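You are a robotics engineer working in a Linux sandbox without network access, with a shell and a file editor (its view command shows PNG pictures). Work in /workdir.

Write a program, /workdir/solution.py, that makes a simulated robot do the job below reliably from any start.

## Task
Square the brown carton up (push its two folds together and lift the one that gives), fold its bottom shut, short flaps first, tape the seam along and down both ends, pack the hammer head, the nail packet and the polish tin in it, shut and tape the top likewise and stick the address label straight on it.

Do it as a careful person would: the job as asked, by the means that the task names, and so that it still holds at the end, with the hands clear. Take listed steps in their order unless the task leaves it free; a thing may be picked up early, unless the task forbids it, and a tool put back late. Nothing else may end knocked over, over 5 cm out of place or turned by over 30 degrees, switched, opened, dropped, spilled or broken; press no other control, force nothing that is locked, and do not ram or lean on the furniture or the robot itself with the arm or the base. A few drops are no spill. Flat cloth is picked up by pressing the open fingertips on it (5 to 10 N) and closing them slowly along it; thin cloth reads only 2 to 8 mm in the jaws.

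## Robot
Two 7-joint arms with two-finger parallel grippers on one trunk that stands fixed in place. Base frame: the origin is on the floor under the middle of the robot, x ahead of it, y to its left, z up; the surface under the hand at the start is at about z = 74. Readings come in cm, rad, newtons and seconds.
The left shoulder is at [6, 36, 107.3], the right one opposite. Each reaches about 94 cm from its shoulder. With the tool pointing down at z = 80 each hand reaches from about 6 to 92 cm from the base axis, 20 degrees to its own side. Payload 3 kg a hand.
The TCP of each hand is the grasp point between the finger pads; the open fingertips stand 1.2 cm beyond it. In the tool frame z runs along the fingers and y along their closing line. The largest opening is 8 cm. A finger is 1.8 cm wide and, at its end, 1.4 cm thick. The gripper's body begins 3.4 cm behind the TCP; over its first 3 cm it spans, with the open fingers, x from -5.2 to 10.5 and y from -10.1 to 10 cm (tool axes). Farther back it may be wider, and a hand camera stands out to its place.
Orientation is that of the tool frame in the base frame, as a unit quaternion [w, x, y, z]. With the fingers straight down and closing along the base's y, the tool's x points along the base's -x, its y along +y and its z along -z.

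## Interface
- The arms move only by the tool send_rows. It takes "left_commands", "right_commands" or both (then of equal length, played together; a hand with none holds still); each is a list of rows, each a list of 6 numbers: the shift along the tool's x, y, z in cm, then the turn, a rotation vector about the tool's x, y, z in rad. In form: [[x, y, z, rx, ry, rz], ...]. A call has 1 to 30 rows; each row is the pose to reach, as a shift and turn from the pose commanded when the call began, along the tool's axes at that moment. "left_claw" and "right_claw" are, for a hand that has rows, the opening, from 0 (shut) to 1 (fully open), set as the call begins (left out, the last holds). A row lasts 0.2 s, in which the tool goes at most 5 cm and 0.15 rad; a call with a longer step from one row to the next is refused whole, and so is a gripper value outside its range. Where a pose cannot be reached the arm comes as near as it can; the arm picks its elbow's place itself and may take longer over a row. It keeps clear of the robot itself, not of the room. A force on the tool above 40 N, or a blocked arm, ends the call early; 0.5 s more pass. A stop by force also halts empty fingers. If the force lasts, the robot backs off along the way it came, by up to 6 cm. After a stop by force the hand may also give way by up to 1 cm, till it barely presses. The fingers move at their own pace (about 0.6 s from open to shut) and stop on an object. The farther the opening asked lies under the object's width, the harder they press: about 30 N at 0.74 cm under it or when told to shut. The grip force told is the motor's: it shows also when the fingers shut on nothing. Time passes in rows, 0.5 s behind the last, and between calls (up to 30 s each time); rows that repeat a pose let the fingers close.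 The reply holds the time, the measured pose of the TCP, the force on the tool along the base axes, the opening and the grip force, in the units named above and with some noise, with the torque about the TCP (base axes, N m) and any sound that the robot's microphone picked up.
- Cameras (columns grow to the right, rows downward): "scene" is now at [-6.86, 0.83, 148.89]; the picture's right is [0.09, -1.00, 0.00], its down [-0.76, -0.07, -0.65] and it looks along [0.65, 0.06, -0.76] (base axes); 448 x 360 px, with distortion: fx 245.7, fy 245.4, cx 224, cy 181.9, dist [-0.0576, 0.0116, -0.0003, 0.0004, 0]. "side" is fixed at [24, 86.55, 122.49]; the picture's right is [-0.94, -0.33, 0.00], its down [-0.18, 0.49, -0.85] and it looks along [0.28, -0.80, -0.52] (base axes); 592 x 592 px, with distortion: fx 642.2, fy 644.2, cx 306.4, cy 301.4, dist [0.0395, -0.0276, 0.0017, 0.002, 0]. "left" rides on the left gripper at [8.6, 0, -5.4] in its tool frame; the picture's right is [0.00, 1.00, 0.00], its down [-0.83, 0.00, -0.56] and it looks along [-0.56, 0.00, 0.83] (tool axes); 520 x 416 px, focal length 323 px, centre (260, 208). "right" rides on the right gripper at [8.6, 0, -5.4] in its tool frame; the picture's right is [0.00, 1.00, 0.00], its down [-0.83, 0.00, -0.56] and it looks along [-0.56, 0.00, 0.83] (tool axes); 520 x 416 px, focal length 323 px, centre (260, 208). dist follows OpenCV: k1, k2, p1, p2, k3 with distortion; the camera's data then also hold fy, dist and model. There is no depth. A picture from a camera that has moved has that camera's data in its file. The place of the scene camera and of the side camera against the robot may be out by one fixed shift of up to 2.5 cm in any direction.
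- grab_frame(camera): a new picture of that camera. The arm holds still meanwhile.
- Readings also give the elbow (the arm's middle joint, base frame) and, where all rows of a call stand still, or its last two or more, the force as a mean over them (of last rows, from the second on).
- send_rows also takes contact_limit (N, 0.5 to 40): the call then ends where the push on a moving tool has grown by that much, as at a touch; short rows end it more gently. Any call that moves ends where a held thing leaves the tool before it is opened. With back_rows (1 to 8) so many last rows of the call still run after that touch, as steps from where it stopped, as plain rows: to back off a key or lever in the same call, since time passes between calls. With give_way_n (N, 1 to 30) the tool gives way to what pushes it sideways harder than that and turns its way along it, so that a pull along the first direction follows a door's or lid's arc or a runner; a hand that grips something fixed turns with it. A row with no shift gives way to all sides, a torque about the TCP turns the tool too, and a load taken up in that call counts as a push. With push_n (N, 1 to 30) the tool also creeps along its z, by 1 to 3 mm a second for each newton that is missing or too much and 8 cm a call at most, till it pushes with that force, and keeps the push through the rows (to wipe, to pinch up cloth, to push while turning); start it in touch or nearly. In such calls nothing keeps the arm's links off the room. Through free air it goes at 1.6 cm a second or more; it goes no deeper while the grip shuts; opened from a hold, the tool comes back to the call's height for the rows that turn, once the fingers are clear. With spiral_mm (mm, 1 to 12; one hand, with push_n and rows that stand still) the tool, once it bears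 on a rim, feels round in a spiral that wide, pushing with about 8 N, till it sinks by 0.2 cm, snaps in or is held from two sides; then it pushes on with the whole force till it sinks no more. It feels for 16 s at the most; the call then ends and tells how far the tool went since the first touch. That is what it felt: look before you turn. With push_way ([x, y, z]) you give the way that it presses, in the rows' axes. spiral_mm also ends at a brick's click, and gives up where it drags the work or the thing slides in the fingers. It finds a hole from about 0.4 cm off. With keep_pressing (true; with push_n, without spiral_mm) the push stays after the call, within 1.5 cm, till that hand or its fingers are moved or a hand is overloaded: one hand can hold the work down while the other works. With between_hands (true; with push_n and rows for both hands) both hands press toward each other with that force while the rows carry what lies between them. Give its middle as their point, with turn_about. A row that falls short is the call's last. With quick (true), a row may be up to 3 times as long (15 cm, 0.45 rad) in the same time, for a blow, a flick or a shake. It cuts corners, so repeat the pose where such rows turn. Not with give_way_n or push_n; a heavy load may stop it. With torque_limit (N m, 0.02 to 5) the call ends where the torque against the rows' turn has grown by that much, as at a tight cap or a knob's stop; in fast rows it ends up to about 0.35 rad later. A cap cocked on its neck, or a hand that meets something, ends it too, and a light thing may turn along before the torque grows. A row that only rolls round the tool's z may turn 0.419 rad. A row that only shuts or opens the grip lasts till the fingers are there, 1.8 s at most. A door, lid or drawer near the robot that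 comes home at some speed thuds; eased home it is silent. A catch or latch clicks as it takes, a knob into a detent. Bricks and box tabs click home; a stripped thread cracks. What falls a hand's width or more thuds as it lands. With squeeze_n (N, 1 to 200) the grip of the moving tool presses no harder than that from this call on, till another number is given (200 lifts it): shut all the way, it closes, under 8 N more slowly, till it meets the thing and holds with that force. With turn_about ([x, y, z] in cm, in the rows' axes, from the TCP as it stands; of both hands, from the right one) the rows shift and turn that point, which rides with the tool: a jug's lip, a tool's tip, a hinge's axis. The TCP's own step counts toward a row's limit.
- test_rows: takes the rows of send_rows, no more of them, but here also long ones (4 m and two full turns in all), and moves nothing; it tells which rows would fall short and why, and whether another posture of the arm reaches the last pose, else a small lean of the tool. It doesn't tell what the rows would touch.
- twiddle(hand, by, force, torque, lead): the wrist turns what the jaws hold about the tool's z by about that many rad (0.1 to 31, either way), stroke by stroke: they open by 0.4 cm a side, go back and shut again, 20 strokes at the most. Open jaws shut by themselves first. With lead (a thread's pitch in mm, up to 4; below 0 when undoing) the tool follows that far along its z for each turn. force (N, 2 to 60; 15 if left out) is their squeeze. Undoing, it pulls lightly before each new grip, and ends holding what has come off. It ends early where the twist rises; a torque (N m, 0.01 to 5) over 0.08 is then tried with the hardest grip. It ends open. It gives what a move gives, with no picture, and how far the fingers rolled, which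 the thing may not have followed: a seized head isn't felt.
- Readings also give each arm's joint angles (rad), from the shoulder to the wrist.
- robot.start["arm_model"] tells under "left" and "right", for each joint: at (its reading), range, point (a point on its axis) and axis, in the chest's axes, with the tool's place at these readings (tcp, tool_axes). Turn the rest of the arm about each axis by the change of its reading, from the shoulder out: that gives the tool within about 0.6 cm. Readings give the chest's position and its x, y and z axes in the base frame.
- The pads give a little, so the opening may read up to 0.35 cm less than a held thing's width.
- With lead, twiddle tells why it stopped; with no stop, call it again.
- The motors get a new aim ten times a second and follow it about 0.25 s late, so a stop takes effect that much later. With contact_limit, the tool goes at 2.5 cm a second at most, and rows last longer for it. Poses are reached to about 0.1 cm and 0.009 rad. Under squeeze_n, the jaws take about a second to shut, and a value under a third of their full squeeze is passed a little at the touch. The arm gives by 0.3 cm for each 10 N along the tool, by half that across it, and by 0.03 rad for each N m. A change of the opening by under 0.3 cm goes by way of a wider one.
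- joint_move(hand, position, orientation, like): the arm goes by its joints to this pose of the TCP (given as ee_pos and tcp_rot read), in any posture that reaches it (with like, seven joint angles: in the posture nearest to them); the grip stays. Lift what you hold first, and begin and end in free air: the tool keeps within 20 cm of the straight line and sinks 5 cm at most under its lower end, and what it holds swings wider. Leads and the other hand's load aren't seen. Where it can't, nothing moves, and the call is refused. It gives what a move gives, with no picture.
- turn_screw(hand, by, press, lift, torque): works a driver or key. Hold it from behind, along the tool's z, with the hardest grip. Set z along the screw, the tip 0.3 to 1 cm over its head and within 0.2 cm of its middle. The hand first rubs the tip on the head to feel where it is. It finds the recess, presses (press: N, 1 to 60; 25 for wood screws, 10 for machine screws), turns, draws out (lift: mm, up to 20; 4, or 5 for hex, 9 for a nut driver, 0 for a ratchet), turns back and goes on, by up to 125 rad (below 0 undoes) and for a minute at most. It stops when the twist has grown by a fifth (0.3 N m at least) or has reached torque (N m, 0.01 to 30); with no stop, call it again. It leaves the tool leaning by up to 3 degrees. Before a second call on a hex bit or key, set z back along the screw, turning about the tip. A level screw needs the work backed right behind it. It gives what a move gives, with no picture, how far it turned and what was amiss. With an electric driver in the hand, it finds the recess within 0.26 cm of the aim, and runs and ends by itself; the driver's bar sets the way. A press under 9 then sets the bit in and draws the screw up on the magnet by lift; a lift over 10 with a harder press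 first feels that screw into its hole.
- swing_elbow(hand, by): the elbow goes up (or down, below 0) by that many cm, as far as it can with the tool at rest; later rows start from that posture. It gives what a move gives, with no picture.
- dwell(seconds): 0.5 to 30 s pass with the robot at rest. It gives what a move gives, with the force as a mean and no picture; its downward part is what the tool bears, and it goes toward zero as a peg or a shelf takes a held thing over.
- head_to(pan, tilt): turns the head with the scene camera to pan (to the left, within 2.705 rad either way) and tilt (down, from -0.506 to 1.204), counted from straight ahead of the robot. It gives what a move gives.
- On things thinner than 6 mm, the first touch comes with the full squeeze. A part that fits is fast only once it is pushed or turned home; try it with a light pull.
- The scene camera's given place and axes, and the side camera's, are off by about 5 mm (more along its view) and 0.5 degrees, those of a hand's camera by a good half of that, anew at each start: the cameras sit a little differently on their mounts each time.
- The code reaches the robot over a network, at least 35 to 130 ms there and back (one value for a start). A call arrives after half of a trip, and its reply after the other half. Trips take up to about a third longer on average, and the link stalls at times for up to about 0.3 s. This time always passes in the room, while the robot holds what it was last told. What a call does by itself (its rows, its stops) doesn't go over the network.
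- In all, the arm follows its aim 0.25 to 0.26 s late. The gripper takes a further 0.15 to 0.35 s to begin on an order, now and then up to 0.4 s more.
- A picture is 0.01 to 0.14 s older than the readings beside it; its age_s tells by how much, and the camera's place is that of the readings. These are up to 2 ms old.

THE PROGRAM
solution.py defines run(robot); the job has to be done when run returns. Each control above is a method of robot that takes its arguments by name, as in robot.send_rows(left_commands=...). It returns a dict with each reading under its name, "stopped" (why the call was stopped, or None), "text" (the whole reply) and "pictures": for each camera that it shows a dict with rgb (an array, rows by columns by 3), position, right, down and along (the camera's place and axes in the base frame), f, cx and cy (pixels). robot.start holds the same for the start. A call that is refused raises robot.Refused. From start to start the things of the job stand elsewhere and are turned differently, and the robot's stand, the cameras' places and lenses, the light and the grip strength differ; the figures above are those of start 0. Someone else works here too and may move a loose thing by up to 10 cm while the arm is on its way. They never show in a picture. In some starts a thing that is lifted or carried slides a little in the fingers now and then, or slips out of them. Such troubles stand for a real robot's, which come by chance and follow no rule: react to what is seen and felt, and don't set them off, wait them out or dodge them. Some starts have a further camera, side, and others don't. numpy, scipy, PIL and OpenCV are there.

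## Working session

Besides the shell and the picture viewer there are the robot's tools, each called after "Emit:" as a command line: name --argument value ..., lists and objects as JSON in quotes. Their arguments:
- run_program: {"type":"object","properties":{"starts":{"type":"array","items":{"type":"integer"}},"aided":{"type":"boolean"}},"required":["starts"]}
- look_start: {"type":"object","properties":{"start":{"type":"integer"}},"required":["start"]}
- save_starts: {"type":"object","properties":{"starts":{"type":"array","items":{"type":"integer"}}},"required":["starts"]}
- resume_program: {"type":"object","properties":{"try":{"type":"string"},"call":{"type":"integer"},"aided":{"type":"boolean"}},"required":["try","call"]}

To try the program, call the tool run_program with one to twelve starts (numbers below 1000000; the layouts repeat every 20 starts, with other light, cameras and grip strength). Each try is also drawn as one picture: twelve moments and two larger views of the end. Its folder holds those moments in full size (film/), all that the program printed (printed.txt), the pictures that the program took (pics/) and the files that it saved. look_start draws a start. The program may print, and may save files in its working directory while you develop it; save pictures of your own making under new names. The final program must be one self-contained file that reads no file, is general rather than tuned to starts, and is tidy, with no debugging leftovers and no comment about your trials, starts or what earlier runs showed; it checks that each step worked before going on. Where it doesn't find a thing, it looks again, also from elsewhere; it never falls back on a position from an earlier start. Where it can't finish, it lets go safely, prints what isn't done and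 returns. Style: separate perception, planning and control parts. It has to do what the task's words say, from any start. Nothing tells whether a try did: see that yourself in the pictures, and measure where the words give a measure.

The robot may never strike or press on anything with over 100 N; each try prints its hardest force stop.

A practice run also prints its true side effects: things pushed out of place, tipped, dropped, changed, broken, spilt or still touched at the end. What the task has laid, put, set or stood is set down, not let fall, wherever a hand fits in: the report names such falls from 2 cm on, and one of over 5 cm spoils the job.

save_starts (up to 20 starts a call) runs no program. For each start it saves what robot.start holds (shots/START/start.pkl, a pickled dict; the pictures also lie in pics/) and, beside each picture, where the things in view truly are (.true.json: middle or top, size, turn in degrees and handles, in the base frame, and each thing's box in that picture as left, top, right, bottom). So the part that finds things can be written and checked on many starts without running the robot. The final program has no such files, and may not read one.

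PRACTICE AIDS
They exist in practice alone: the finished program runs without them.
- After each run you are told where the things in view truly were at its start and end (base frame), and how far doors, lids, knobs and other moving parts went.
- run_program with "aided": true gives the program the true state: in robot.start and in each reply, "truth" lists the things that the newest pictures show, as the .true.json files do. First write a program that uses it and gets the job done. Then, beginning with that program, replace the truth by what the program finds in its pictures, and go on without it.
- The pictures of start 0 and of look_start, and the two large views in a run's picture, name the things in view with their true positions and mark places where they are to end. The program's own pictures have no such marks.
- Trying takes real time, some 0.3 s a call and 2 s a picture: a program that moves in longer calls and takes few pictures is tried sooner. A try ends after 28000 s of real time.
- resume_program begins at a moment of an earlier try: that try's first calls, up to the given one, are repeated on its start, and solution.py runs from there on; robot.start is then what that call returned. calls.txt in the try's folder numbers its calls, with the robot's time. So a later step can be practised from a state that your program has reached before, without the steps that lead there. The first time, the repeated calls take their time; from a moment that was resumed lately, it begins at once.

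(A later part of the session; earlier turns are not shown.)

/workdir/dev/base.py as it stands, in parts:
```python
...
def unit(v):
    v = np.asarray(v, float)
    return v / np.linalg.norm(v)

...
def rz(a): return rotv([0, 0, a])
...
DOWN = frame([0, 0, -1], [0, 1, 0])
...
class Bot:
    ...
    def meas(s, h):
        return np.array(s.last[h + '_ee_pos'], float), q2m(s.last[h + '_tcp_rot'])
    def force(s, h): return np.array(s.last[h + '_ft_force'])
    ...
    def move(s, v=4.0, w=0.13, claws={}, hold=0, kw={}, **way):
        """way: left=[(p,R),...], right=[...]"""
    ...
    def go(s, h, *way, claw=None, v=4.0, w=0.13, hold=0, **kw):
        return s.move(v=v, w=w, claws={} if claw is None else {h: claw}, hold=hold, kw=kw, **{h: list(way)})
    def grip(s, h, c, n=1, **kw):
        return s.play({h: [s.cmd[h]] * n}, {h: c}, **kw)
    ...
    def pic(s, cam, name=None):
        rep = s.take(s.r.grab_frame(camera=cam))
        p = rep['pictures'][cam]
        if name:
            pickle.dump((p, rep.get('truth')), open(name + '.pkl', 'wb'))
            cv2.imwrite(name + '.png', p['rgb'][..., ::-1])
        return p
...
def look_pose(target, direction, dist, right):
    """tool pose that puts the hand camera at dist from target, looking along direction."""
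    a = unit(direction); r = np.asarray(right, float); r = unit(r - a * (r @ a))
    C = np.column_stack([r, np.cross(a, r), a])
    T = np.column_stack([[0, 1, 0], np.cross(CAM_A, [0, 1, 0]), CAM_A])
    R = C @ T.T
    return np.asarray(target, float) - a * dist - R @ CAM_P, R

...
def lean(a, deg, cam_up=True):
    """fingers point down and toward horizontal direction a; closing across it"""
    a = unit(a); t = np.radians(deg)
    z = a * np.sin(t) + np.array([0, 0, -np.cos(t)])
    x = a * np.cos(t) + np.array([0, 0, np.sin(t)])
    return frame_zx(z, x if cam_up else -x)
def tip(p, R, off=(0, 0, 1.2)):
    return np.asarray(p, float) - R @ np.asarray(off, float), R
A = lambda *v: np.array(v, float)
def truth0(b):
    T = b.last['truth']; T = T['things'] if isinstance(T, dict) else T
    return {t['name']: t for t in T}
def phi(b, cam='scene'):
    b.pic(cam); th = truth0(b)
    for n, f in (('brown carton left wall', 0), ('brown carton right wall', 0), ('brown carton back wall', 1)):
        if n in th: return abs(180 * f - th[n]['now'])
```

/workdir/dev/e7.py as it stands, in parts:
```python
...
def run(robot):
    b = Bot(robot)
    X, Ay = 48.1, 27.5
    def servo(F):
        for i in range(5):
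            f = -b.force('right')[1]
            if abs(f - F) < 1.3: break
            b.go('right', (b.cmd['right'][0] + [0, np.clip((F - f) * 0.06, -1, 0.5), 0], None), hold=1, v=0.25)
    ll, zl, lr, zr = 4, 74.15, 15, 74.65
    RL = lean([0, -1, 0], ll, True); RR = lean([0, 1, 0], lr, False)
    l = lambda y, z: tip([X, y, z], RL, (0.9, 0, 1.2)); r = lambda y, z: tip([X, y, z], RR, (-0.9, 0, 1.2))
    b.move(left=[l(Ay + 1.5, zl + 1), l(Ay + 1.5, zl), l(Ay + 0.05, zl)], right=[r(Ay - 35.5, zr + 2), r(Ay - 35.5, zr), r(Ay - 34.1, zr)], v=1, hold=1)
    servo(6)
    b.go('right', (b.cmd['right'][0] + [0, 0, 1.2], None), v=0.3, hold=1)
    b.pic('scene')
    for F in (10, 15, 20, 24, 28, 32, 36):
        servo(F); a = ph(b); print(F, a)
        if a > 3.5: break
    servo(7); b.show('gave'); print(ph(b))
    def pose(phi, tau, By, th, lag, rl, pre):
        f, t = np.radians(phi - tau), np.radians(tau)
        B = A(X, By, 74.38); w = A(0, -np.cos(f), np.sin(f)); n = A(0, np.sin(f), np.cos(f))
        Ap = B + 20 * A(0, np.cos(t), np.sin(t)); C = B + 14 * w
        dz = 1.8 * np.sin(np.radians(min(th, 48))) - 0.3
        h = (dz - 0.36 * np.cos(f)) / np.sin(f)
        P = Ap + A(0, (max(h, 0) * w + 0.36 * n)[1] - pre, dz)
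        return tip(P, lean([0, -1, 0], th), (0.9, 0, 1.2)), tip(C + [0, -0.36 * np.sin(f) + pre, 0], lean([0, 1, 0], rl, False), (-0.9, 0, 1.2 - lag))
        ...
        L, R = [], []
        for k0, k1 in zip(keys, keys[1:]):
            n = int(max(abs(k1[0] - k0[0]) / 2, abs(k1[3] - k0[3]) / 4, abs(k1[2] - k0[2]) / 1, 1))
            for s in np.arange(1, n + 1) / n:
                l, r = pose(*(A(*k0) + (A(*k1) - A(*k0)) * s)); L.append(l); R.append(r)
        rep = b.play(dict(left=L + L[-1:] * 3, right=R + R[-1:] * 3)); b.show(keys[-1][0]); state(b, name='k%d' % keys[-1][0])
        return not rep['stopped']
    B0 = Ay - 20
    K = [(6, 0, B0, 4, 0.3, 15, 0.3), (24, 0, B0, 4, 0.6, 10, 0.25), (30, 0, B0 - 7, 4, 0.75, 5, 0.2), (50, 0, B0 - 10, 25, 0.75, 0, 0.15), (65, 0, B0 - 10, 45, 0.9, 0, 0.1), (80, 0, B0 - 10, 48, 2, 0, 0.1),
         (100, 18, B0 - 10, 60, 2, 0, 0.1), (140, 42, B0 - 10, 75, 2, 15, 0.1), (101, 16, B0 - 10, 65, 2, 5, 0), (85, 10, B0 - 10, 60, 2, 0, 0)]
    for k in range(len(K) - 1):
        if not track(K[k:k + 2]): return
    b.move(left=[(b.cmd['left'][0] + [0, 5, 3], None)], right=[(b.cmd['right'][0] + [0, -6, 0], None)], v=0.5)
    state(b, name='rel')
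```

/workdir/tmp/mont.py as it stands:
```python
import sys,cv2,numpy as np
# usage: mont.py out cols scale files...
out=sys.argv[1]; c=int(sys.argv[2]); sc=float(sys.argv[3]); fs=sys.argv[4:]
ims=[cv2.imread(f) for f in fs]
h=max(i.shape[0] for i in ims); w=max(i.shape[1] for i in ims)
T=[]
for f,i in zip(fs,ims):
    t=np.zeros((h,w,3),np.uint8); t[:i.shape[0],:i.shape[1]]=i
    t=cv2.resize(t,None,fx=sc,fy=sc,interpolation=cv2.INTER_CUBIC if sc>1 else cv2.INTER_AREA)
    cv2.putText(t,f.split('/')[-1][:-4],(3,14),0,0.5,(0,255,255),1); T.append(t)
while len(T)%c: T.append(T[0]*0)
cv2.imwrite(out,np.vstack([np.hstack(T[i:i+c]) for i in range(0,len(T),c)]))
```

Emit:
resume_program --try "009_start0" --call 5 --aided true

```text
start 0: the program crashed; ended at 70 s after 47 calls; force stops 0; side effects: none; picture: runs/014_start0/film.png
truly, at the start (base frame, cm): brown carton middle [51.0, 19.0, 74.2], turned -90.0 degrees; hammer head middle [41.1, 45.2, 75.5], turned -103.0 degrees; brown carton inside top [47.0, 19.0, 81.3], turned -90.0 degrees; nail packet middle [50.7, 35.5, 75.4], turned -49.0 degrees; polish tin middle [45.3, -30.5, 75.6], turned -61.0 degrees; address label middle [61.3, 43.0, 81.5], turned -90.0 degrees; brown carton back top flap middle [59.1, 5.0, 75.1], turned to 0.0 degrees (shut 90.0, open 0.0); brown carton back wall middle [51.0, 5.0, 75.1], turned to 178.0 degrees (shut 90.0, open 0.0); red tape gun middle [57.4, -16.6, 76.9], turned 10.0 degrees; brown carton back bottom flap middle [42.9, 5.0, 75.1], turned to 0.0 degrees (shut 90.0, open 0.0); brown carton front top flap middle [59.1, 19.0, 74.2], turned to 0.0 degrees (shut 90.0, open 0.0); brown carton left top flap middle [58.7, 22.0, 74.8], turned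 to 0.0 degrees (shut 90.0, open 0.0); brown carton left wall middle [51.0, 22.0, 74.8], turned to 2.0 degrees (shut 90.0, open 0.0); brown carton left bottom flap middle [43.3, 22.0, 74.8], turned to 0.0 degrees (shut 90.0, open 0.0); brown carton front bottom flap middle [42.9, 19.0, 74.2], turned to 0.0 degrees (shut 90.0, open 0.0); label feeder middle [65.1, 43.0, 77.7], turned -90.0 degrees
truly, at the end (base frame, cm): brown carton middle [48.0, 17.6, 74.2], turned -90.0 degrees; hammer head middle [41.1, 45.2, 75.5], turned -103.0 degrees; brown carton inside top [44.0, 17.6, 81.3], turned -90.0 degrees; nail packet middle [50.7, 35.6, 75.4], turned -48.0 degrees; polish tin middle [45.3, -30.5, 75.6], turned -61.0 degrees; address label middle [61.3, 43.0, 81.5], turned -90.0 degrees; brown carton left wall middle [48.0, 20.6, 74.8], turned to 2.0 degrees (shut 90.0, open 0.0); brown carton back wall middle [47.9, 3.6, 75.1], turned to 178.0 degrees (shut 90.0, open 0.0); brown carton front top flap middle [56.1, 17.6, 74.2], turned to 0.1 degrees (shut 90.0, open 0.0); brown carton front bottom flap middle [39.9, 17.6, 74.2], turned to 0.1 degrees (shut 90.0, open 0.0); brown carton left bottom flap middle [40.3, 20.6, 74.8], turned to 0.0 degrees (shut 90.0, open 0.0); brown carton left top flap middle [55.7, 20.6, 74.8], turned to 0.0 degrees (shut 90.0, open 0.0); brown carton back top flap middle [56.1, 3.6, 75.1], turned to 0.0 degrees (shut 90.0, open 0.0); brown carton back bottom flap middle [39.8, 3.6, 75.1], turned to 0.0 degrees (shut 90.0, open 0.0); label feeder middle [65.1, 43.0, 77.7], turned -90.0 degrees; red tape gun middle [57.6, -15.0, 76.9], turned 10.0 degrees
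truly, parts that move: brown carton back top flap turns from 90 (shut) to 0 (open) degrees: 0 at the start, 0 to 0 on the way, 0 at the end; brown carton back wall turns from 90 (shut) to 0 (open) degrees: 178 at the start, 178 to 178 on the way, 178 at the end; brown carton back bottom flap turns from 90 (shut) to 0 (open) degrees: 0 at the start, 0 to 0 on the way, 0 at the end; brown carton front top flap turns from 90 (shut) to 0 (open) degrees: 0 at the start, 0 to 0.1 on the way, 0.1 at the end; brown carton left top flap turns from 90 (shut) to 0 (open) degrees: 0 at the start, 0 to 0 on the way, 0 at the end; brown carton left wall turns from 90 (shut) to 0 (open) degrees: 2 at the start, 2 to 2 on the way, 2 at the end; brown carton left bottom flap turns from 90 (shut) to 0 (open) degrees: 0 at the start, 0 to 0 on the way, 0 at the end; brown carton front bottom flap turns from 90 (shut) to 0 (open) degrees: 0 at the start, 0 to 0.1 on the way, 0.1 at the end
10 2.0
15 2.0
20 2.0
24 2.0
28 2.0
32 2.0
36 2.0
gave t=69.5 L [48.  28.6 75.3] F[0.3 0.  0.3] w4.79 | R [48.3 12.3 76.7] F[-0.6 -0.5  0.6] w4.80
2.0
Traceback (most recent call last):
  File "solution.py", line 211, in run
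    if not track(K[k:k + 2]): return
           ~~~~~^^^^^^^^^^^^
  File "solution.py", line 205, in track
    rep = b.play(dict(left=L + L[-1:] * 3, right=R + R[-1:] * 3)); b.show(keys[-1][0]); state(b, name='k%d' % keys[-1][0])
  File "solution.py", line 48, in play
    rep = s.take(s.r.send_rows(**a, **kw))
                 ~~~~~~~~~~~~~^^^^^^^^^^^
Refused: row 1 steps farther than a row can; nothing moved
```

```bash
cd /workdir; cat >> dev/base.py <<'EOF'
def ph(b):
    th = truth0(b)
    for n, f in (('brown carton left wall', 0), ('brown carton right wall', 0), ('brown carton back wall', 1)):
        if n in th: return abs(180 * f - th[n]['now'])
EOF
cat > dev/e8.py <<'EOF'
def run(robot):
    b = Bot(robot)
    X, Ay = 48.0, 27.6
    def servo(F):
        y0 = b.cmd['right'][0][1]
        for i in range(5):
            f = -b.force('right')[1]
            if abs(f - F) < 1.3: return True
            b.go('right', (b.cmd['right'][0] + [0, np.clip((F - f) * 0.06, -1, 0.4), 0], None), hold=1, v=0.25)
        return -b.force('right')[1] > 2
    for ll, zl, lr, zr, lift in [(0, 74.1, 0, 74.1, 1.2), (4, 74.2, 0, 74.1, 1.2), (4, 74.2, 0, 74.6, 1.2), (4, 74.2, 5, 74.5, 1.2), (4, 74.2, 5, 74.75, 1.2), (0, 74.1, 0, 74.1, 1.2), (8, 74.3, 8, 74.4, 1.2), (8, 74.3, 0, 74.1, 0.3), (8, 74.3, 0, 74.1, 3), (8, 74.3, -4, 74.1, 1.2), (4, 74.2, 15, 74.65, 1.2), (0, 74.3, 0, 74.1, 1.2), (0, 74.1, 0, 74.1, 1.2)]:
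        RL = lean([0, -1, 0], ll, True); RR = lean([0, 1, 0], lr, False)
        l = lambda y, z: tip([X, y, z], RL, (0.9, 0, 1.2)); r = lambda y, z: tip([X, y, z], RR, (-0.9, 0, 1.2))
        b.move(left=[l(Ay + 1.5, zl + 1), l(Ay + 1.5, zl), l(Ay + 0.05, zl)], right=[r(Ay - 35.5, zr + 2), r(Ay - 35.5, zr), r(Ay - 34.1, zr)], v=1, hold=1)
        servo(6)
        e = lambda h, s: b.meas(h)[0] + b.meas(h)[1] @ [s * 0.9, 0, 1.2]
        o = ['len %.2f z %.2f %.2f |' % (e('left', 1)[1] - e('right', -1)[1], e('left', 1)[2], e('right', -1)[2])]
        b.go('right', (b.cmd['right'][0] + [0, 0, lift], None), v=0.3, hold=1)
        o.append('%.0f' % -b.force('right')[1])
        for F in (10, 14, 18, 22, 26, 30, 33, 36):
            ok = servo(F); a = ph(b); o.append('%.0f:%.1f' % (-b.force('right')[1], a))
            if a > 3.5 or not ok: break
        print((ll, zl, lr, zr, lift), ' '.join(o))
        if ok:
            servo(4); b.go('right', (b.cmd['right'][0] + [0, 0, -lift], None), (b.cmd['right'][0] + [0, -1.5, -lift], None), v=0.4)
        b.move(left=[l(Ay + 1.5, zl + 1)], right=[r(Ay - 35.5, 80), tip([X, Ay - 22, 78], lean([0, 1, 0], 0, False))])
        b.go('right', tip([X, Ay - 22, 74.95], lean([0, 1, 0], 0, False)), v=1, hold=1)
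        b.go('right', tip([X, Ay - 22, 79], lean([0, 1, 0], 0, False)))
        p = phi(b); c = truth0(b).get('brown carton')
        if c: X, Ay = c['centre'][0], c['centre'][1] + 10
        if p > 2.05 or abs(c['yaw'] + 90) > 1: print('    reset', p, c and (c['centre'], c['yaw']))
    # close look at the right fingers
    RR = lean([0, 1, 0], 0, False)
    b.go('right', ([50, 0, 92], RR))
    p, R = look_pose([50, 0, 91.5], [0, -1, -0.05], 14, [-1, 0, 0])
    try:
        b.go('left', ([48, 30, 95], None)); b.go('right', ([50, 0, 92], DOWN), claw=0.3)
        b.go('left', (p, R)); b.pic('left', 'fing')
    except Exception as ex: print(ex)
EOF
cat dev/base.py dev/e8.py > solution.py
```

```text
(no output)
```

Emit:
resume_program --try "009_start0" --call 5 --aided true

```text
start 0: the program ran to its end; ended at 383 s after 254 calls; force stops 2, the hardest at 40 N; side effects: order carton left is still touched; picture: runs/015_start0/film.png
truly, at the start (base frame, cm): brown carton middle [51.0, 19.0, 74.2], turned -90.0 degrees; hammer head middle [41.1, 45.2, 75.5], turned -103.0 degrees; brown carton inside top [47.0, 19.0, 81.3], turned -90.0 degrees; nail packet middle [50.7, 35.5, 75.4], turned -49.0 degrees; polish tin middle [45.3, -30.5, 75.6], turned -61.0 degrees; address label middle [61.3, 43.0, 81.5], turned -90.0 degrees; brown carton back top flap middle [59.1, 5.0, 75.1], turned to 0.0 degrees (shut 90.0, open 0.0); brown carton back wall middle [51.0, 5.0, 75.1], turned to 178.0 degrees (shut 90.0, open 0.0); red tape gun middle [57.4, -16.6, 76.9], turned 10.0 degrees; brown carton back bottom flap middle [42.9, 5.0, 75.1], turned to 0.0 degrees (shut 90.0, open 0.0); brown carton front top flap middle [59.1, 19.0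, 74.2], turned to 0.0 degrees (shut 90.0, open 0.0); brown carton left top flap middle [58.7, 22.0, 74.8], turned to 0.0 degrees (shut 90.0, open 0.0); brown carton left wall middle [51.0, 22.0, 74.8], turned to 2.0 degrees (shut 90.0, open 0.0); brown carton left bottom flap middle [43.3, 22.0, 74.8], turned to 0.0 degrees (shut 90.0, open 0.0); brown carton front bottom flap middle [42.9, 19.0, 74.2], turned to 0.0 degrees (shut 90.0, open 0.0); label feeder middle [65.1, 43.0, 77.7], turned -90.0 degrees
truly, at the end (base frame, cm): brown carton middle [48.3, 20.5, 74.2], turned -90.0 degrees; hammer head middle [41.1, 45.2, 75.5], turned -103.0 degrees; brown carton inside top [44.4, 20.5, 81.3], turned -90.0 degrees; nail packet middle [51.5, 37.4, 75.4], turned -33.0 degrees; polish tin middle [45.3, -30.5, 75.6], turned -61.0 degrees; address label middle [61.3, 43.0, 81.5], turned -90.0 degrees; brown carton back wall middle [48.3, 6.5, 75.1], turned to 178.0 degrees (shut 90.0, open 0.0); brown carton back top flap middle [56.5, 6.5, 75.1], turned to 0.0 degrees (shut 90.0, open 0.0); brown carton back bottom flap middle [40.2, 6.5, 75.1], turned to 0.0 degrees (shut 90.0, open 0.0); brown carton front top flap middle [56.5, 20.5, 74.2], turned to 0.9 degrees (shut 90.0, open 0.0); brown carton left wall middle [48.3, 23.5, 74.8], turned to 2.0 degrees (shut 90.0, open 0.0); brown carton front bottom flap middle [40.2, 20.5, 74.2], turned to 0.3 degrees (shut 90.0, open 0.0); brown carton left top flap middle [56.1, 23.5, 74.8], turned to -0.9 degrees (shut 90.0, open 0.0); brown carton left bottom flap middle [40.6, 23.5, 74.8], turned to -0.7 degrees (shut 90.0, open 0.0); red tape gun middle [57.4, -16.6, 76.9], turned 10.0 degrees; leaflet middle [85.9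, 12.0, 87.3], turned -90.0 degrees
truly, parts that move: brown carton back top flap turns from 90 (shut) to 0 (open) degrees: 0 at the start, 0 to 0 on the way, 0 at the end; brown carton back wall turns from 90 (shut) to 0 (open) degrees: 178 at the start, 166.2 to 178 on the way, 178 at the end; brown carton back bottom flap turns from 90 (shut) to 0 (open) degrees: 0 at the start, 0 to 0 on the way, 0 at the end; brown carton front top flap turns from 90 (shut) to 0 (open) degrees: 0 at the start, 0 to 0.9 on the way, 0.9 at the end; brown carton left top flap turns from 90 (shut) to 0 (open) degrees: 0 at the start, -0.9 to 0 on the way, -0.9 at the end; brown carton left wall turns from 90 (shut) to 0 (open) degrees: 2 at the start, 2 to 13.8 on the way, 2 at the end; brown carton left bottom flap turns from 90 (shut) to 0 (open) degrees: 0 at the start, -0.7 to 0 on the way, -0.7 at the end; brown carton front bottom flap turns from 90 (shut) to 0 (open) degrees: 0 at the start, 0 to 0.3 on the way, 0.3 at the end
(0, 74.1, 0, 74.1, 1.2) len 33.96 z 74.04 74.15 | 4 9:2.0 13:2.0 18:2.0 21:2.0 25:2.0 29:6.0
   note: ['stopped in row 19 (left hand): the force on the tool passed its limit at 40 N (the readings are from after the']
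(4, 74.2, 0, 74.1, 1.2) len 34.63 z 74.19 74.06 | 0 10:2.0 14:2.0 17:2.0 22:2.0 26:2.0 30:2.0 32:2.0 35:2.0
(4, 74.2, 0, 74.6, 1.2) len 33.94 z 74.24 74.64 | 6 9:2.0 15:6.3
(4, 74.2, 5, 74.5, 1.2) len 33.94 z 74.23 74.54 | -1 -1:2.0
(4, 74.2, 5, 74.75, 1.2) len 33.89 z 74.20 74.81 | 5 10:2.0 14:6.7
(0, 74.1, 0, 74.1, 1.2) len 33.96 z 74.16 74.19 | 4 9:2.0 14:2.0 18:2.0 22:2.0 25:6.1
(8, 74.3, 8, 74.4, 1.2) len 33.94 z 74.28 74.42 | 4 9:2.0 14:2.0 18:2.0 21:2.0 26:2.0 30:2.0 33:2.0 35:2.0
(8, 74.3, 0, 74.1, 0.3) len 33.96 z 74.35 74.16 | 4 9:2.0 14:2.0 18:2.4 21:2.5 26:2.4 29:2.0 33:2.1 36:2.1
   note: ['stopped in row 3 (right hand): the force on the tool passed its limit at 40 N (the readings are from after the']
(8, 74.3, 0, 74.1, 3) len 33.91 z 74.35 74.22 | 4 9:2.0 13:2.0 18:2.0 21:2.0 22:13.8
   off by left 0.65 0.01 [48.  32.8 76.5] [48.  32.2 76.4] [-0.3  0.3  0. ] []
(8, 74.3, -4, 74.1, 1.2) len 34.00 z 74.28 74.09 | 4 10:2.0 13:2.0 17:6.8
(4, 74.2, 15, 74.65, 1.2) len 33.94 z 74.16 74.67 | 0 -0:2.0
(0, 74.3, 0, 74.1, 1.2) len 33.94 z 74.25 74.10 | 5 10:2.0 14:2.0 17:2.0 21:2.0 26:6.5
(0, 74.1, 0, 74.1, 1.2) len 33.93 z 74.08 74.19 | 4 10:2.0 13:2.0 17:2.0 23:2.0 25:5.8
   note: ['the left wrist leant on something, up to 59 N', 'hardest press of base, trunk or arm so far: 39 N', 'stopped in row 17 (left hand): the arm was blocked (hand on something outside); the commanded pose is now the ']
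```

```bash
cd /workdir
python3 - <<'EOF'
s=open('dev/e7.py').read()
s=s[s.index('def run'):]
s=s.replace("48.1, 27.5","48.0, 27.6").replace("4, 74.15, 15, 74.65","4, 74.2, -4, 74.35").replace("servo(6)","servo(10)").replace("(10, 15, 20, 24, 28, 32, 36)","(14, 18, 22, 26, 30, 34)")
s=s.replace("(6, 0, B0, 4, 0.3, 15, 0.3), (24, 0, B0, 4, 0.6, 10, 0.25), (30, 0, B0 - 7, 4, 0.75, 5, 0.2)","(7, 0, B0, 4, 0.5, -4, 0.3), (24, 0, B0, 4, 0.7, 0, 0.25), (30, 0, B0 - 7, 4, 0.75, 0, 0.2)")
s=s.replace("    for k in range(len(K) - 1):\n","    l0, r0 = pose(*K[0]); b.move(left=[l0], right=[r0], v=0.3)\n    for k in range(len(K) - 1):\n")
open('dev/e7.py','w').write(s)
EOF
cat dev/base.py dev/e7.py > solution.py
```

```text
(no output)
```

Emit:
resume_program --try "009_start0" --call 5 --aided true

```text
start 0: the program ran to its end; ended at 62 s after 32 calls; force stops 0; side effects: none; picture: runs/016_start0/film.png
truly, at the start (base frame, cm): brown carton middle [51.0, 19.0, 74.2], turned -90.0 degrees; hammer head middle [41.1, 45.2, 75.5], turned -103.0 degrees; brown carton inside top [47.0, 19.0, 81.3], turned -90.0 degrees; nail packet middle [50.7, 35.5, 75.4], turned -49.0 degrees; polish tin middle [45.3, -30.5, 75.6], turned -61.0 degrees; address label middle [61.3, 43.0, 81.5], turned -90.0 degrees; brown carton back top flap middle [59.1, 5.0, 75.1], turned to 0.0 degrees (shut 90.0, open 0.0); brown carton back wall middle [51.0, 5.0, 75.1], turned to 178.0 degrees (shut 90.0, open 0.0); red tape gun middle [57.4, -16.6, 76.9], turned 10.0 degrees; brown carton back bottom flap middle [42.9, 5.0, 75.1], turned to 0.0 degrees (shut 90.0, open 0.0); brown carton front top flap middle [59.1, 19.0, 74.2], turned to 0.0 degrees (shut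 90.0, open 0.0); brown carton left top flap middle [58.7, 22.0, 74.8], turned to 0.0 degrees (shut 90.0, open 0.0); brown carton left wall middle [51.0, 22.0, 74.8], turned to 2.0 degrees (shut 90.0, open 0.0); brown carton left bottom flap middle [43.3, 22.0, 74.8], turned to 0.0 degrees (shut 90.0, open 0.0); brown carton front bottom flap middle [42.9, 19.0, 74.2], turned to 0.0 degrees (shut 90.0, open 0.0); label feeder middle [65.1, 43.0, 77.7], turned -90.0 degrees
truly, at the end (base frame, cm): brown carton middle [48.0, 8.2, 74.2], turned -90.0 degrees; hammer head middle [41.1, 45.2, 75.5], turned -103.0 degrees; nail packet middle [50.7, 35.7, 75.4], turned -48.0 degrees; polish tin middle [45.3, -30.5, 75.6], turned -61.0 degrees; address label middle [61.3, 43.0, 81.5], turned -90.0 degrees; brown carton left wall middle [48.1, 17.2, 81.3], turned to 79.8 degrees (shut 90.0, open 0.0); brown carton left bottom flap middle [40.3, 17.2, 81.3], turned to 0.0 degrees (shut 90.0, open 0.0); brown carton left top flap middle [55.8, 17.2, 81.3], turned to 0.0 degrees (shut 90.0, open 0.0); brown carton right wall middle [48.0, -3.2, 81.2], turned to 79.8 degrees (shut 90.0, open 0.0); brown carton right top flap middle [55.7, -3.2, 81.2], turned to 0.0 degrees (shut 90.0, open 0.0); brown carton right bottom flap middle [40.2, -3.1, 81.2], turned to 0.0 degrees (shut 90.0, open 0.0); red tape gun middle [57.4, -16.6, 76.9], turned 10.0 degrees; brown carton front bottom flap middle [39.9, 8.3, 74.2], turned to 0.2 degrees (shut 90.0, open 0.0); brown carton back wall middle [48.0, 5.8, 88.3], turned to 100.2 degrees (shut 90.0, open 0.0); brown carton front top flap middle [56.2, 8.2, 74.2], turned to 0.1 degrees (shut 90.0, open 0.0); brown carton back top flap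 middle [56.1, 5.8, 88.3], turned to 0.0 degrees (shut 90.0, open 0.0)
truly, parts that move: brown carton back top flap turns from 90 (shut) to 0 (open) degrees: 0 at the start, 0 to 0 on the way, 0 at the end; brown carton back wall turns from 90 (shut) to 0 (open) degrees: 178 at the start, 45 to 178 on the way, 100.2 at the end; brown carton back bottom flap turns from 90 (shut) to 0 (open) degrees: 0 at the start, 0 to 0 on the way, 0 at the end; brown carton front top flap turns from 90 (shut) to 0 (open) degrees: 0 at the start, 0 to 0.1 on the way, 0.1 at the end; brown carton left top flap turns from 90 (shut) to 0 (open) degrees: 0 at the start, 0 to 0 on the way, 0 at the end; brown carton left wall turns from 90 (shut) to 0 (open) degrees: 2 at the start, 2 to 135 on the way, 79.8 at the end; brown carton left bottom flap turns from 90 (shut) to 0 (open) degrees: 0 at the start, 0 to 0 on the way, 0 at the end; brown carton front bottom flap turns from 90 (shut) to 0 (open) degrees: 0 at the start, 0 to 0.2 on the way, 0.2 at the end
14 2.0
18 6.0
gave t=25.9 L [47.9 28.9 75.3] F[-0.5  8.   0.6] w4.79 | R [48.1 -6.8 76.7] F[ 1.  -7.8 -0.5] w4.80
6.2
24 t=29.8 L [47.9 28.9 75.3] F[-1.  12.1 -0.7] w4.83 | R [48.  -6.4 80.5] F[  0.2 -12.9   2.1] w4.80
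[k24] Bb=0 Bt=0 Bw=173 Fb=0 Ft=0 Lb=0 Lt=0 lw=7 | carton [48.1, 18.0, 75.3] y-90.0 t6 | inside [44.1, 18.8, 82.4] y-90.0 tNone
30 t=32.6 L [47.8 21.8 75.3] F[-0.5  4.9 -1.8] w4.83 | R [ 48.1 -12.6  81.9] F[-0.1 -4.8  0.8] w4.80
[k30] Bb=0 Bt=0 Bw=152 Fb=0 Ft=0 Lb=0 Lt=0 lw=28 | carton [48.0, 10.8, 74.3] y-90.0 t0 | inside [44.0, 10.9, 81.4] y-90.0 tNone
50 t=36.1 L [48.  19.  75.6] F[ 0.5  6.  -1.9] w4.83 | R [ 48.1 -12.6  85.7] F[-0.7 -5.4  3. ] w4.80
[k50] Bb=0 Bt=0 Bw=129 Fb=0 Ft=0 Lb=0 Lt=0 Rb=0 lw=51 | carton [48.1, 7.7, 74.5] y-90.0 t2 | inside [44.1, 7.5, 81.7] y-90.0 tNone
65 t=38.9 L [47.9 18.9 75.6] F[ 0.2  2.  -1. ] w4.80 | R [48.  -9.5 87.4] F[-0.1 -1.8  0.4] w4.80
[k65] Bb=0 Bt=0 Bw=111 Fb=0 Ft=0 Lb=0 Lt=0 Rb=0 lw=69 | carton [48.0, 7.5, 74.7] y-90.0 t3 | inside [44.1, 7.1, 81.9] y-90.0 tNone
80 t=41.7 L [47.9 19.2 75.6] F[-0.3  2.5 -0.9] w4.80 | R [48.  -6.  87.5] F[-0.4 -2.8  3.5] w4.80
[k80] Bb=0 Bt=0 Bw=97 Fb=0 Ft=0 Lb=0 Lt=0 Rb=0 lw=83 | carton [48.0, 7.8, 74.8] y-90.0 t3 | inside [44.1, 7.3, 81.9] y-90.0 tNone
100 t=45.2 L [47.9 18.2 81.4] F[-0.3  1.3 -0.9] w4.80 | R [48.1 -5.5 87.5] F[ 0.5 -2.2  3. ] w4.80
[k100] Bb=0 Bt=0 Bw=78 Fb=0 Ft=0 Lb=0 Lt=0 Rb=0 lw=102 | carton [48.1, 7.5, 77.8] y-90.0 t21 | inside [44.1, 4.9, 84.5] y-90.0 tNone
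140 t=50.6 L [48.1 15.1 88.4] F[-1.1 17.9  2.5] w4.80 | R [48.3 -2.  87.2] F[  0.3 -17.6   0.9] w4.80
[k140] Bb=0 Bt=0 Bw=45 Fb=0 Ft=0 Lb=0 Lt=0 Rb=0 lw=135 | carton [48.3, 6.9, 81.4] y-90.0 t47 | inside [44.3, 1.6, 86.3] y-90.0 tNone
101 t=55.8 L [47.9 18.6 80.7] F[-0.5 -1.1 -1.2] w4.80 | R [48.  -4.8 87.5] F[ 0.  -0.6  0.4] w4.80
[k101] Bb=0 Bt=0 Bw=78 Fb=0 Ft=0 Lb=0 Lt=0 lw=102 | carton [48.0, 7.8, 77.5] y-90.0 t19 | inside [44.0, 5.4, 84.3] y-90.0 tNone
85 t=58.8 L [47.9 18.9 78.7] F[ 0.1  0.2 -0.6] w4.80 | R [48.1 -7.2 87.1] F[0.5 0.  0.6] w4.80
[k85] Bb=0 Bt=0 Bw=93 Fb=0 Ft=0 Lb=0 Lt=0 lw=87 | carton [48.0, 7.7, 76.5] y-90.0 t13 | inside [44.1, 6.1, 83.4] y-90.0 tNone
[rel] Bb=0 Bt=0 Bw=100 Fb=0 Ft=0 Lb=0 Lt=0 lw=80 | carton [48.0, 8.2, 74.2] y-90.0 t0 | inside [44.1, 8.3, 81.3] y-90.0 tNone
```

```bash
cd /workdir
cd tmp; python3 mont.py m.png 3 0.7 ../runs/016_start0/k80.png ../runs/016_start0/k140.png ../runs/016_start0/rel.png; tail -3 ../runs/016_start0/calls.txt
```

```text
35 59.0 s grab_frame
36 62.0 s send_rows
37 62.2 s grab_frame
```

View /workdir/tmp/m.png

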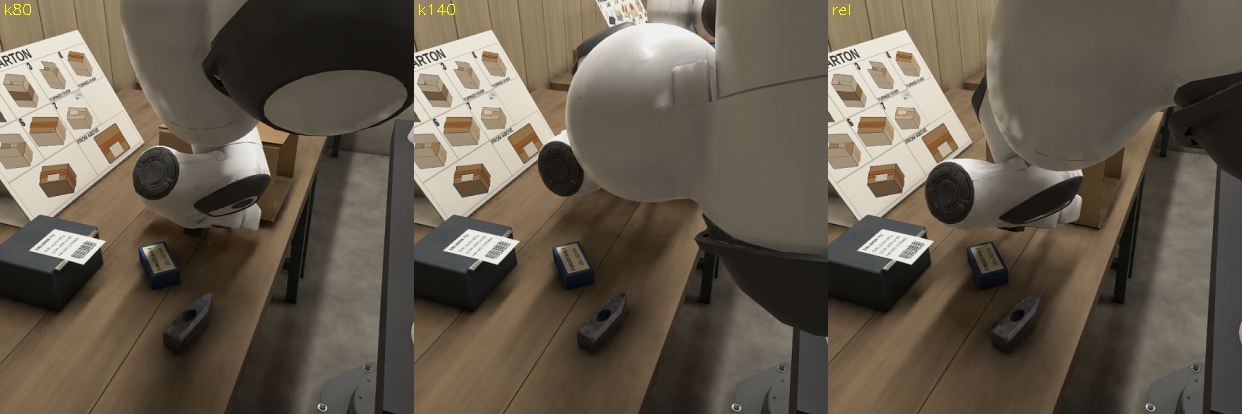

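```bash
cd /workdir; cat >> dev/base.py <<'EOF'
def gun_tool(P, a, t, ug=-4.0, n=(0, 0, -1)):
    """tool pose with the roller's centre at P, gun tilted a deg against the surface normal n, travel t"""
    a = np.radians(a); n = unit(n); t = unit(t)
    u = n * np.cos(a) + t * np.sin(a); v = n * np.sin(a) - t * np.cos(a)
    return np.asarray(P, float) + (ug - 14.15) * u + 3.35 * v, np.column_stack([-u, v, np.cross(-u, v)])
def ft(b, h, tag=''):
    L = b.last
    print(tag, 'p', np.array(L[h + '_ee_pos']), 'F', np.array(L[h + '_ft_force']), 'T', np.round(L[h + '_ft_torque'], 2).tolist(), 'w%.2f g%.0f' % (L[h + '_grip_width'], L[h + '_grasp_force']))
EOF
cat > dev/e9.py <<'EOF'
def run(robot):
    b = Bot(robot)
    g = A(57.4, -16.6, 76.9); Rg = rz(np.radians(10)); ug = -4.0
    p = g + Rg @ [ug, -1.7, 0]; R = Rg @ DOWN
    b.move(right=[(p + [0, 0, 10], R)], left=[look_pose([60, -17, 77], [0.1, -1, -0.55], 30, [-1, 0, 0])], claws=dict(right=0.55))
    b.go('right', (p, R), v=2, hold=1); ft(b, 'right', 'at')
    b.grip('right', 0, 4); ft(b, 'right', 'shut')
    b.go('right', (p + [0, 0, 6], R), v=1, hold=3); ft(b, 'right', 'lift'); b.pic('left', 'a0')
    T = [-1, 0, 0]
    b.go('right', (p + [0, 0, 22], R), gun_tool([66, -17, 80], -30, T), hold=3); ft(b, 'right', 'up')
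    b.go('left', look_pose([60, -17, 76], [0, -1, -0.4], 22, [-1, 0, 0]))
    b.pic('left', 'a1'); print(truth0(b).get('red tape gun'))
    b.go('right', gun_tool([66, -17, 76.5], -30, T), hold=2)
    b.go('right', gun_tool([66, -17, 73.5], -30, T), contact_limit=2, v=0.2); ft(b, 'right', 'touch'); b.pic('left', 'a2')
    z = b.cmd['right'][0][2] - gun_tool([66, -17, 0], -30, T)[0][2]; print('roller z', z)
    b.go('right', gun_tool([66, -17, z - 0.2], -30, T), hold=3); ft(b, 'right', 'press')
    for x in (65, 64, 62, 60, 57, 54):
        b.go('right', gun_tool([x, -17, z - 0.2], -30, T), v=0.5, hold=2); ft(b, 'right', x)
    b.pic('left', 'a3')
    print([k for k in truth0(b)])
EOF
cat dev/base.py dev/e9.py > solution.py
```

```text
(no output)
```

Emit:
run_program --starts '[0]' --aided true

```text
start 0: the program ran to its end; ended at 34 s after 19 calls; force stops 0; side effects: order gun is still touched; order carton left top is still touched; picture: runs/017_start0/film.png
truly, at the start (base frame, cm): brown carton middle [51.0, 19.0, 74.2], turned -90.0 degrees; hammer head middle [41.1, 45.2, 75.5], turned -103.0 degrees; brown carton inside top [47.0, 19.0, 81.3], turned -90.0 degrees; nail packet middle [50.7, 35.5, 75.4], turned -49.0 degrees; polish tin middle [45.3, -30.5, 75.6], turned -61.0 degrees; address label middle [61.3, 43.0, 81.5], turned -90.0 degrees; brown carton back top flap middle [59.1, 5.0, 75.1], turned to 0.0 degrees (shut 90.0, open 0.0); brown carton back wall middle [51.0, 5.0, 75.1], turned to 178.0 degrees (shut 90.0, open 0.0); red tape gun middle [57.4, -16.6, 76.9], turned 10.0 degrees; brown carton back bottom flap middle [42.9, 5.0, 75.1], turned to 0.0 degrees (shut 90.0, open 0.0); brown carton front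 top flap middle [59.1, 19.0, 74.2], turned to 0.0 degrees (shut 90.0, open 0.0); brown carton left top flap middle [58.7, 22.0, 74.8], turned to 0.0 degrees (shut 90.0, open 0.0); brown carton left wall middle [51.0, 22.0, 74.8], turned to 2.0 degrees (shut 90.0, open 0.0); brown carton left bottom flap middle [43.3, 22.0, 74.8], turned to 0.0 degrees (shut 90.0, open 0.0); brown carton front bottom flap middle [42.9, 19.0, 74.2], turned to 0.0 degrees (shut 90.0, open 0.0); label feeder middle [65.1, 43.0, 77.7], turned -90.0 degrees
truly, at the end (base frame, cm): brown carton middle [51.3, 18.8, 74.2], turned -90.0 degrees; hammer head middle [41.1, 45.2, 75.5], turned -103.0 degrees; brown carton inside top [47.4, 18.8, 81.4], turned -90.0 degrees; nail packet middle [50.7, 35.5, 75.4], turned -49.0 degrees; polish tin middle [45.3, -30.5, 75.6], turned -61.0 degrees; address label middle [61.3, 43.0, 81.5], turned -90.0 degrees; red tape gun middle [51.4, -17.0, 89.9], turned 0.0 degrees; brown carton back top flap middle [59.4, 4.7, 75.1], turned to 0.0 degrees (shut 90.0, open 0.0); brown carton right wall middle [51.3, 1.7, 74.4], turned to 2.0 degrees (shut 90.0, open 0.0); brown carton back wall middle [51.3, 4.8, 75.1], turned to 178.0 degrees (shut 90.0, open 0.0); brown carton right bottom flap middle [43.5, 1.8, 74.4], turned to -0.0 degrees (shut 90.0, open 0.0); brown carton back bottom flap middle [43.2, 4.8, 75.1], turned to 0.0 degrees (shut 90.0, open 0.0); brown carton front top flap middle [59.5, 18.7, 74.2], turned to 0.0 degrees (shut 90.0, open 0.0); brown carton left top flap middle [59.1, 21.8, 74.8], turned to 0.4 degrees (shut 90.0, open 0.0); brown carton left wall middle [51.4, 21.8, 74.8], turned to 2.0 degrees (shut 90.0, open 0.0);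 brown carton front bottom flap middle [43.2, 18.8, 74.2], turned to -0.0 degrees (shut 90.0, open 0.0)
truly, parts that move: brown carton back top flap turns from 90 (shut) to 0 (open) degrees: 0 at the start, 0 to 0 on the way, 0 at the end; brown carton back wall turns from 90 (shut) to 0 (open) degrees: 178 at the start, 178 to 178 on the way, 178 at the end; brown carton back bottom flap turns from 90 (shut) to 0 (open) degrees: 0 at the start, 0 to 0 on the way, 0 at the end; brown carton front top flap turns from 90 (shut) to 0 (open) degrees: 0 at the start, 0 to 0 on the way, 0 at the end; brown carton left top flap turns from 90 (shut) to 0 (open) degrees: 0 at the start, 0 to 0.4 on the way, 0.4 at the end; brown carton left wall turns from 90 (shut) to 0 (open) degrees: 2 at the start, 2 to 2 on the way, 2 at the end; brown carton left bottom flap turns from 90 (shut) to 0 (open) degrees: 0 at the start, 0 to 0 on the way, 0 at the end; brown carton front bottom flap turns from 90 (shut) to 0 (open) degrees: 0 at the start, 0 to 0 on the way, -0 at the end
at p [ 53.7 -19.   77. ] F [ 0.1 -0.7  0.4] T [0.02, 0.04, -0.02] w4.41 g0
shut p [ 53.7 -19.   77. ] F [-1.6  0.8  2.3] T [-0.01, 0.34, 0.06] w2.18 g30
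lift p [ 53.8 -19.   82.9] F [ 0.  -0.2 -3.6] T [-0.14, 0.25, -0.04] w2.18 g30
up p [ 59.8 -17.   97.5] F [ 0.2 -0.6 -4.6] T [-0.02, 0.18, -0.03] w2.18 g30
   note: ['the left wrist leant on something, up to 48 N', 'stopped in row 3 (left hand): the arm was blocked (hand on something outside); the commanded pose is now the m']
{'name': 'red tape gun', 'centre': [63.3, -16.9, 94.9], 'size': [30.7, 12.5, 5.8], 'yaw': 1.0, 'tilt': 90, 'foot_top_z': [78.4, 111.3], 'handles': [[57.1, -17.0, 102.1]]}
   note: ['the left wrist leant on something, up to 17 N']
   note: ['the left wrist leant on something, up to 12 N', 'stopped in row 9 (right hand): the force on the tool changed by as much as was asked; the commanded pose now l']
touch p [ 59.8 -17.   92.6] F [-0.3 -0.2 -4.1] T [0.0, 0.2, 0.01] w2.18 g30
roller z 75.32144066599167
   note: ['the left wrist leant on something, up to 5 N']
press p [ 59.8 -17.   92.5] F [-0.4  0.8  2.6] T [-0.06, -0.09, -0.01] w2.18 g30
   note: ['the left wrist leant on something, up to 7 N']
65 p [ 58.9 -17.   92.5] F [-0.3  0.2  2.7] T [-0.06, -0.24, -0.06] w2.18 g30
   note: ['the left wrist leant on something, up to 7 N']
64 p [ 57.9 -17.   92.5] F [-0.4 -0.9  2.1] T [-0.02, -0.33, -0.03] w2.18 g30
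   note: ['the left wrist leant on something, up to 7 N']
62 p [ 55.9 -17.1  92.5] F [-0.1  0.1  2.1] T [-0.04, -0.17, -0.02] w2.18 g30
   note: ['the left wrist leant on something, up to 7 N']
60 p [ 53.8 -17.   92.5] F [ 0.8 -0.6  1.1] T [-0.01, -0.18, 0.0] w2.18 g30
   note: ['the left wrist leant on something, up to 7 N']
57 p [ 50.8 -17.1  92.5] F [-0.5  0.2  3.3] T [-0.06, -0.14, -0.02] w2.18 g30
   note: ['the left wrist leant on something, up to 7 N']
54 p [ 47.9 -17.1  92.5] F [ 0.4 -0.7  2.4] T [-0.07, -0.16, -0.02] w2.18 g31
['brown carton', 'hammer head', 'brown carton inside', 'nail packet', 'polish tin', 'address label', 'red tape gun', 'brown carton back top flap', 'brown carton back wall', 'brown carton back bottom flap', 'brown carton front top flap', 'brown carton left top flap', 'brown carton left wall', 'brown carton front bottom flap', 'brown carton left bottom flap', 'leaflet']
```

```bash
cd /workdir/tmp; R=../runs/017_start0; python3 mont.py m.png 2 1.0 $R/a0.png $R/a1.png $R/a2.png $R/a3.png; cat $R/calls.txt | tr '\n' ';'
```

```text
1 4.8 s send_rows;2 6.8 s send_rows;3 8.7 s send_rows;4 11.1 s send_rows;5 11.2 s grab_frame;6 16.3 s send_rows;7 17.4 s send_rows;8 17.5 s grab_frame;9 18.9 s send_rows;10 21.2 s send_rows;11 21.4 s grab_frame;12 22.8 s send_rows;13 24.3 s send_rows;14 25.7 s send_rows;15 27.6 s send_rows;16 29.4 s send_rows;17 31.6 s send_rows;18 33.9 s send_rows;19 34.0 s grab_frame;
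```

View /workdir/tmp/m.png

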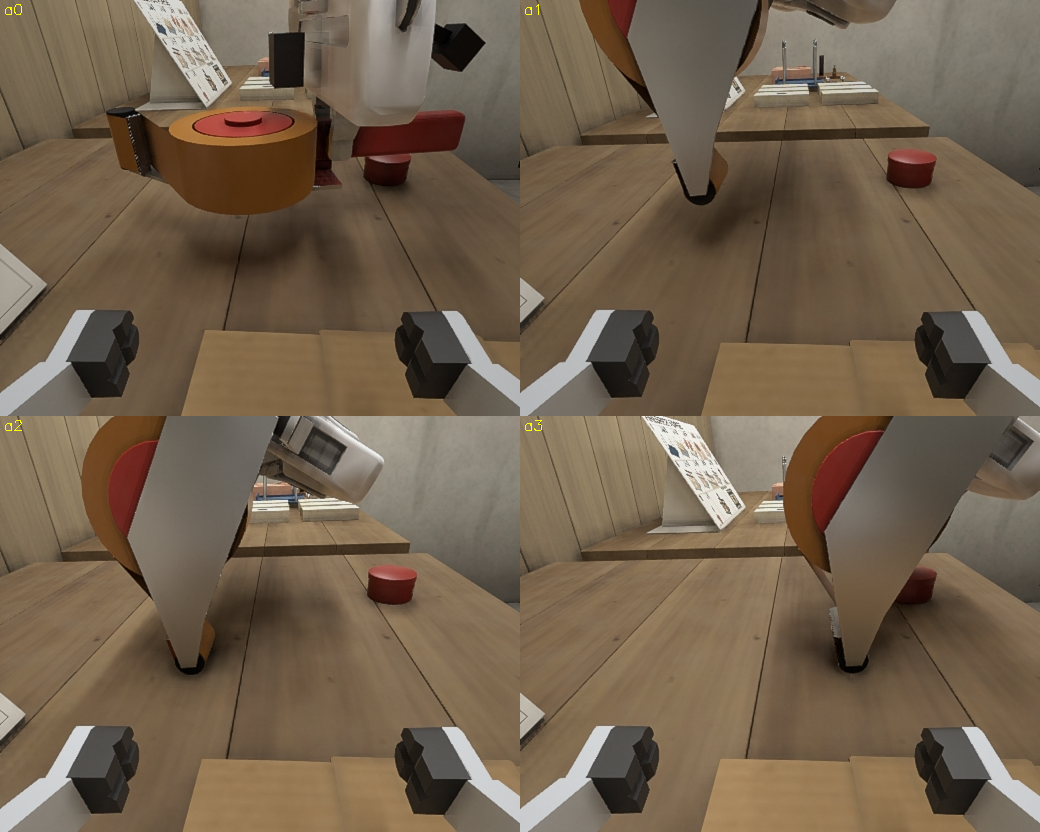

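```bash
cd /workdir
cat > dev/e10.py <<'EOF'
def run(robot):
    b = Bot(robot)
    T = [-1, 0, 0]; Y = 6
    RL = lean([0, -1, 0], 25, False)
    b.go('left', ([51, 26, 92], None), tip([51, 24, 80], RL), claw=1)
    b.go('left', tip([51, 24, 74.5], RL), contact_limit=3, v=0.4)
    b.go('left', (b.cmd['left'][0] - [0, 0, 0.3], None), hold=2); ft(b, 'left', 'hold')
    a = -10
    b.go('right', gun_tool([60, Y, 80], a, T), gun_tool([60, Y, 77.3], a, T), hold=2); ft(b, 'right', 'free')
    b.go('right', gun_tool([60, Y, 75], a, T), contact_limit=2, v=0.2); ft(b, 'right', 'touch'); b.pic('left', 'a0')
    z = b.cmd['right'][0][2] - gun_tool([60, Y, 0], a, T)[0][2]; print('roller z', z)
    b.go('right', gun_tool([60, Y, z - 0.15], a, T), hold=3); ft(b, 'right', 'press')
    for x in (59, 58, 56, 53, 50, 47):
        b.go('right', gun_tool([x, Y, z - 0.15], a, T), v=0.5, hold=2); ft(b, 'right', x)
    b.pic('left', 'a1')
    for a in (10, 30, 40, 50, 55, 60):
        b.go('right', gun_tool([47, Y, z - 0.1], a, T), v=1, w=0.05, hold=2); ft(b, 'right', 'a%d' % a)
    b.pic('left', 'a2')
    b.go('right', gun_tool([46, Y, z + 2], a, T), v=0.5, hold=2); ft(b, 'right', 'off')
    b.go('right', gun_tool([44, Y, z + 5], a, T), v=0.5, hold=2); ft(b, 'right', 'off')
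    b.pic('left', 'a3')
    print([(k, v) for k, v in truth0(b).items() if 'tape' in k])
EOF
cat dev/base.py dev/e10.py > solution.py
```

```text
(no output)
```

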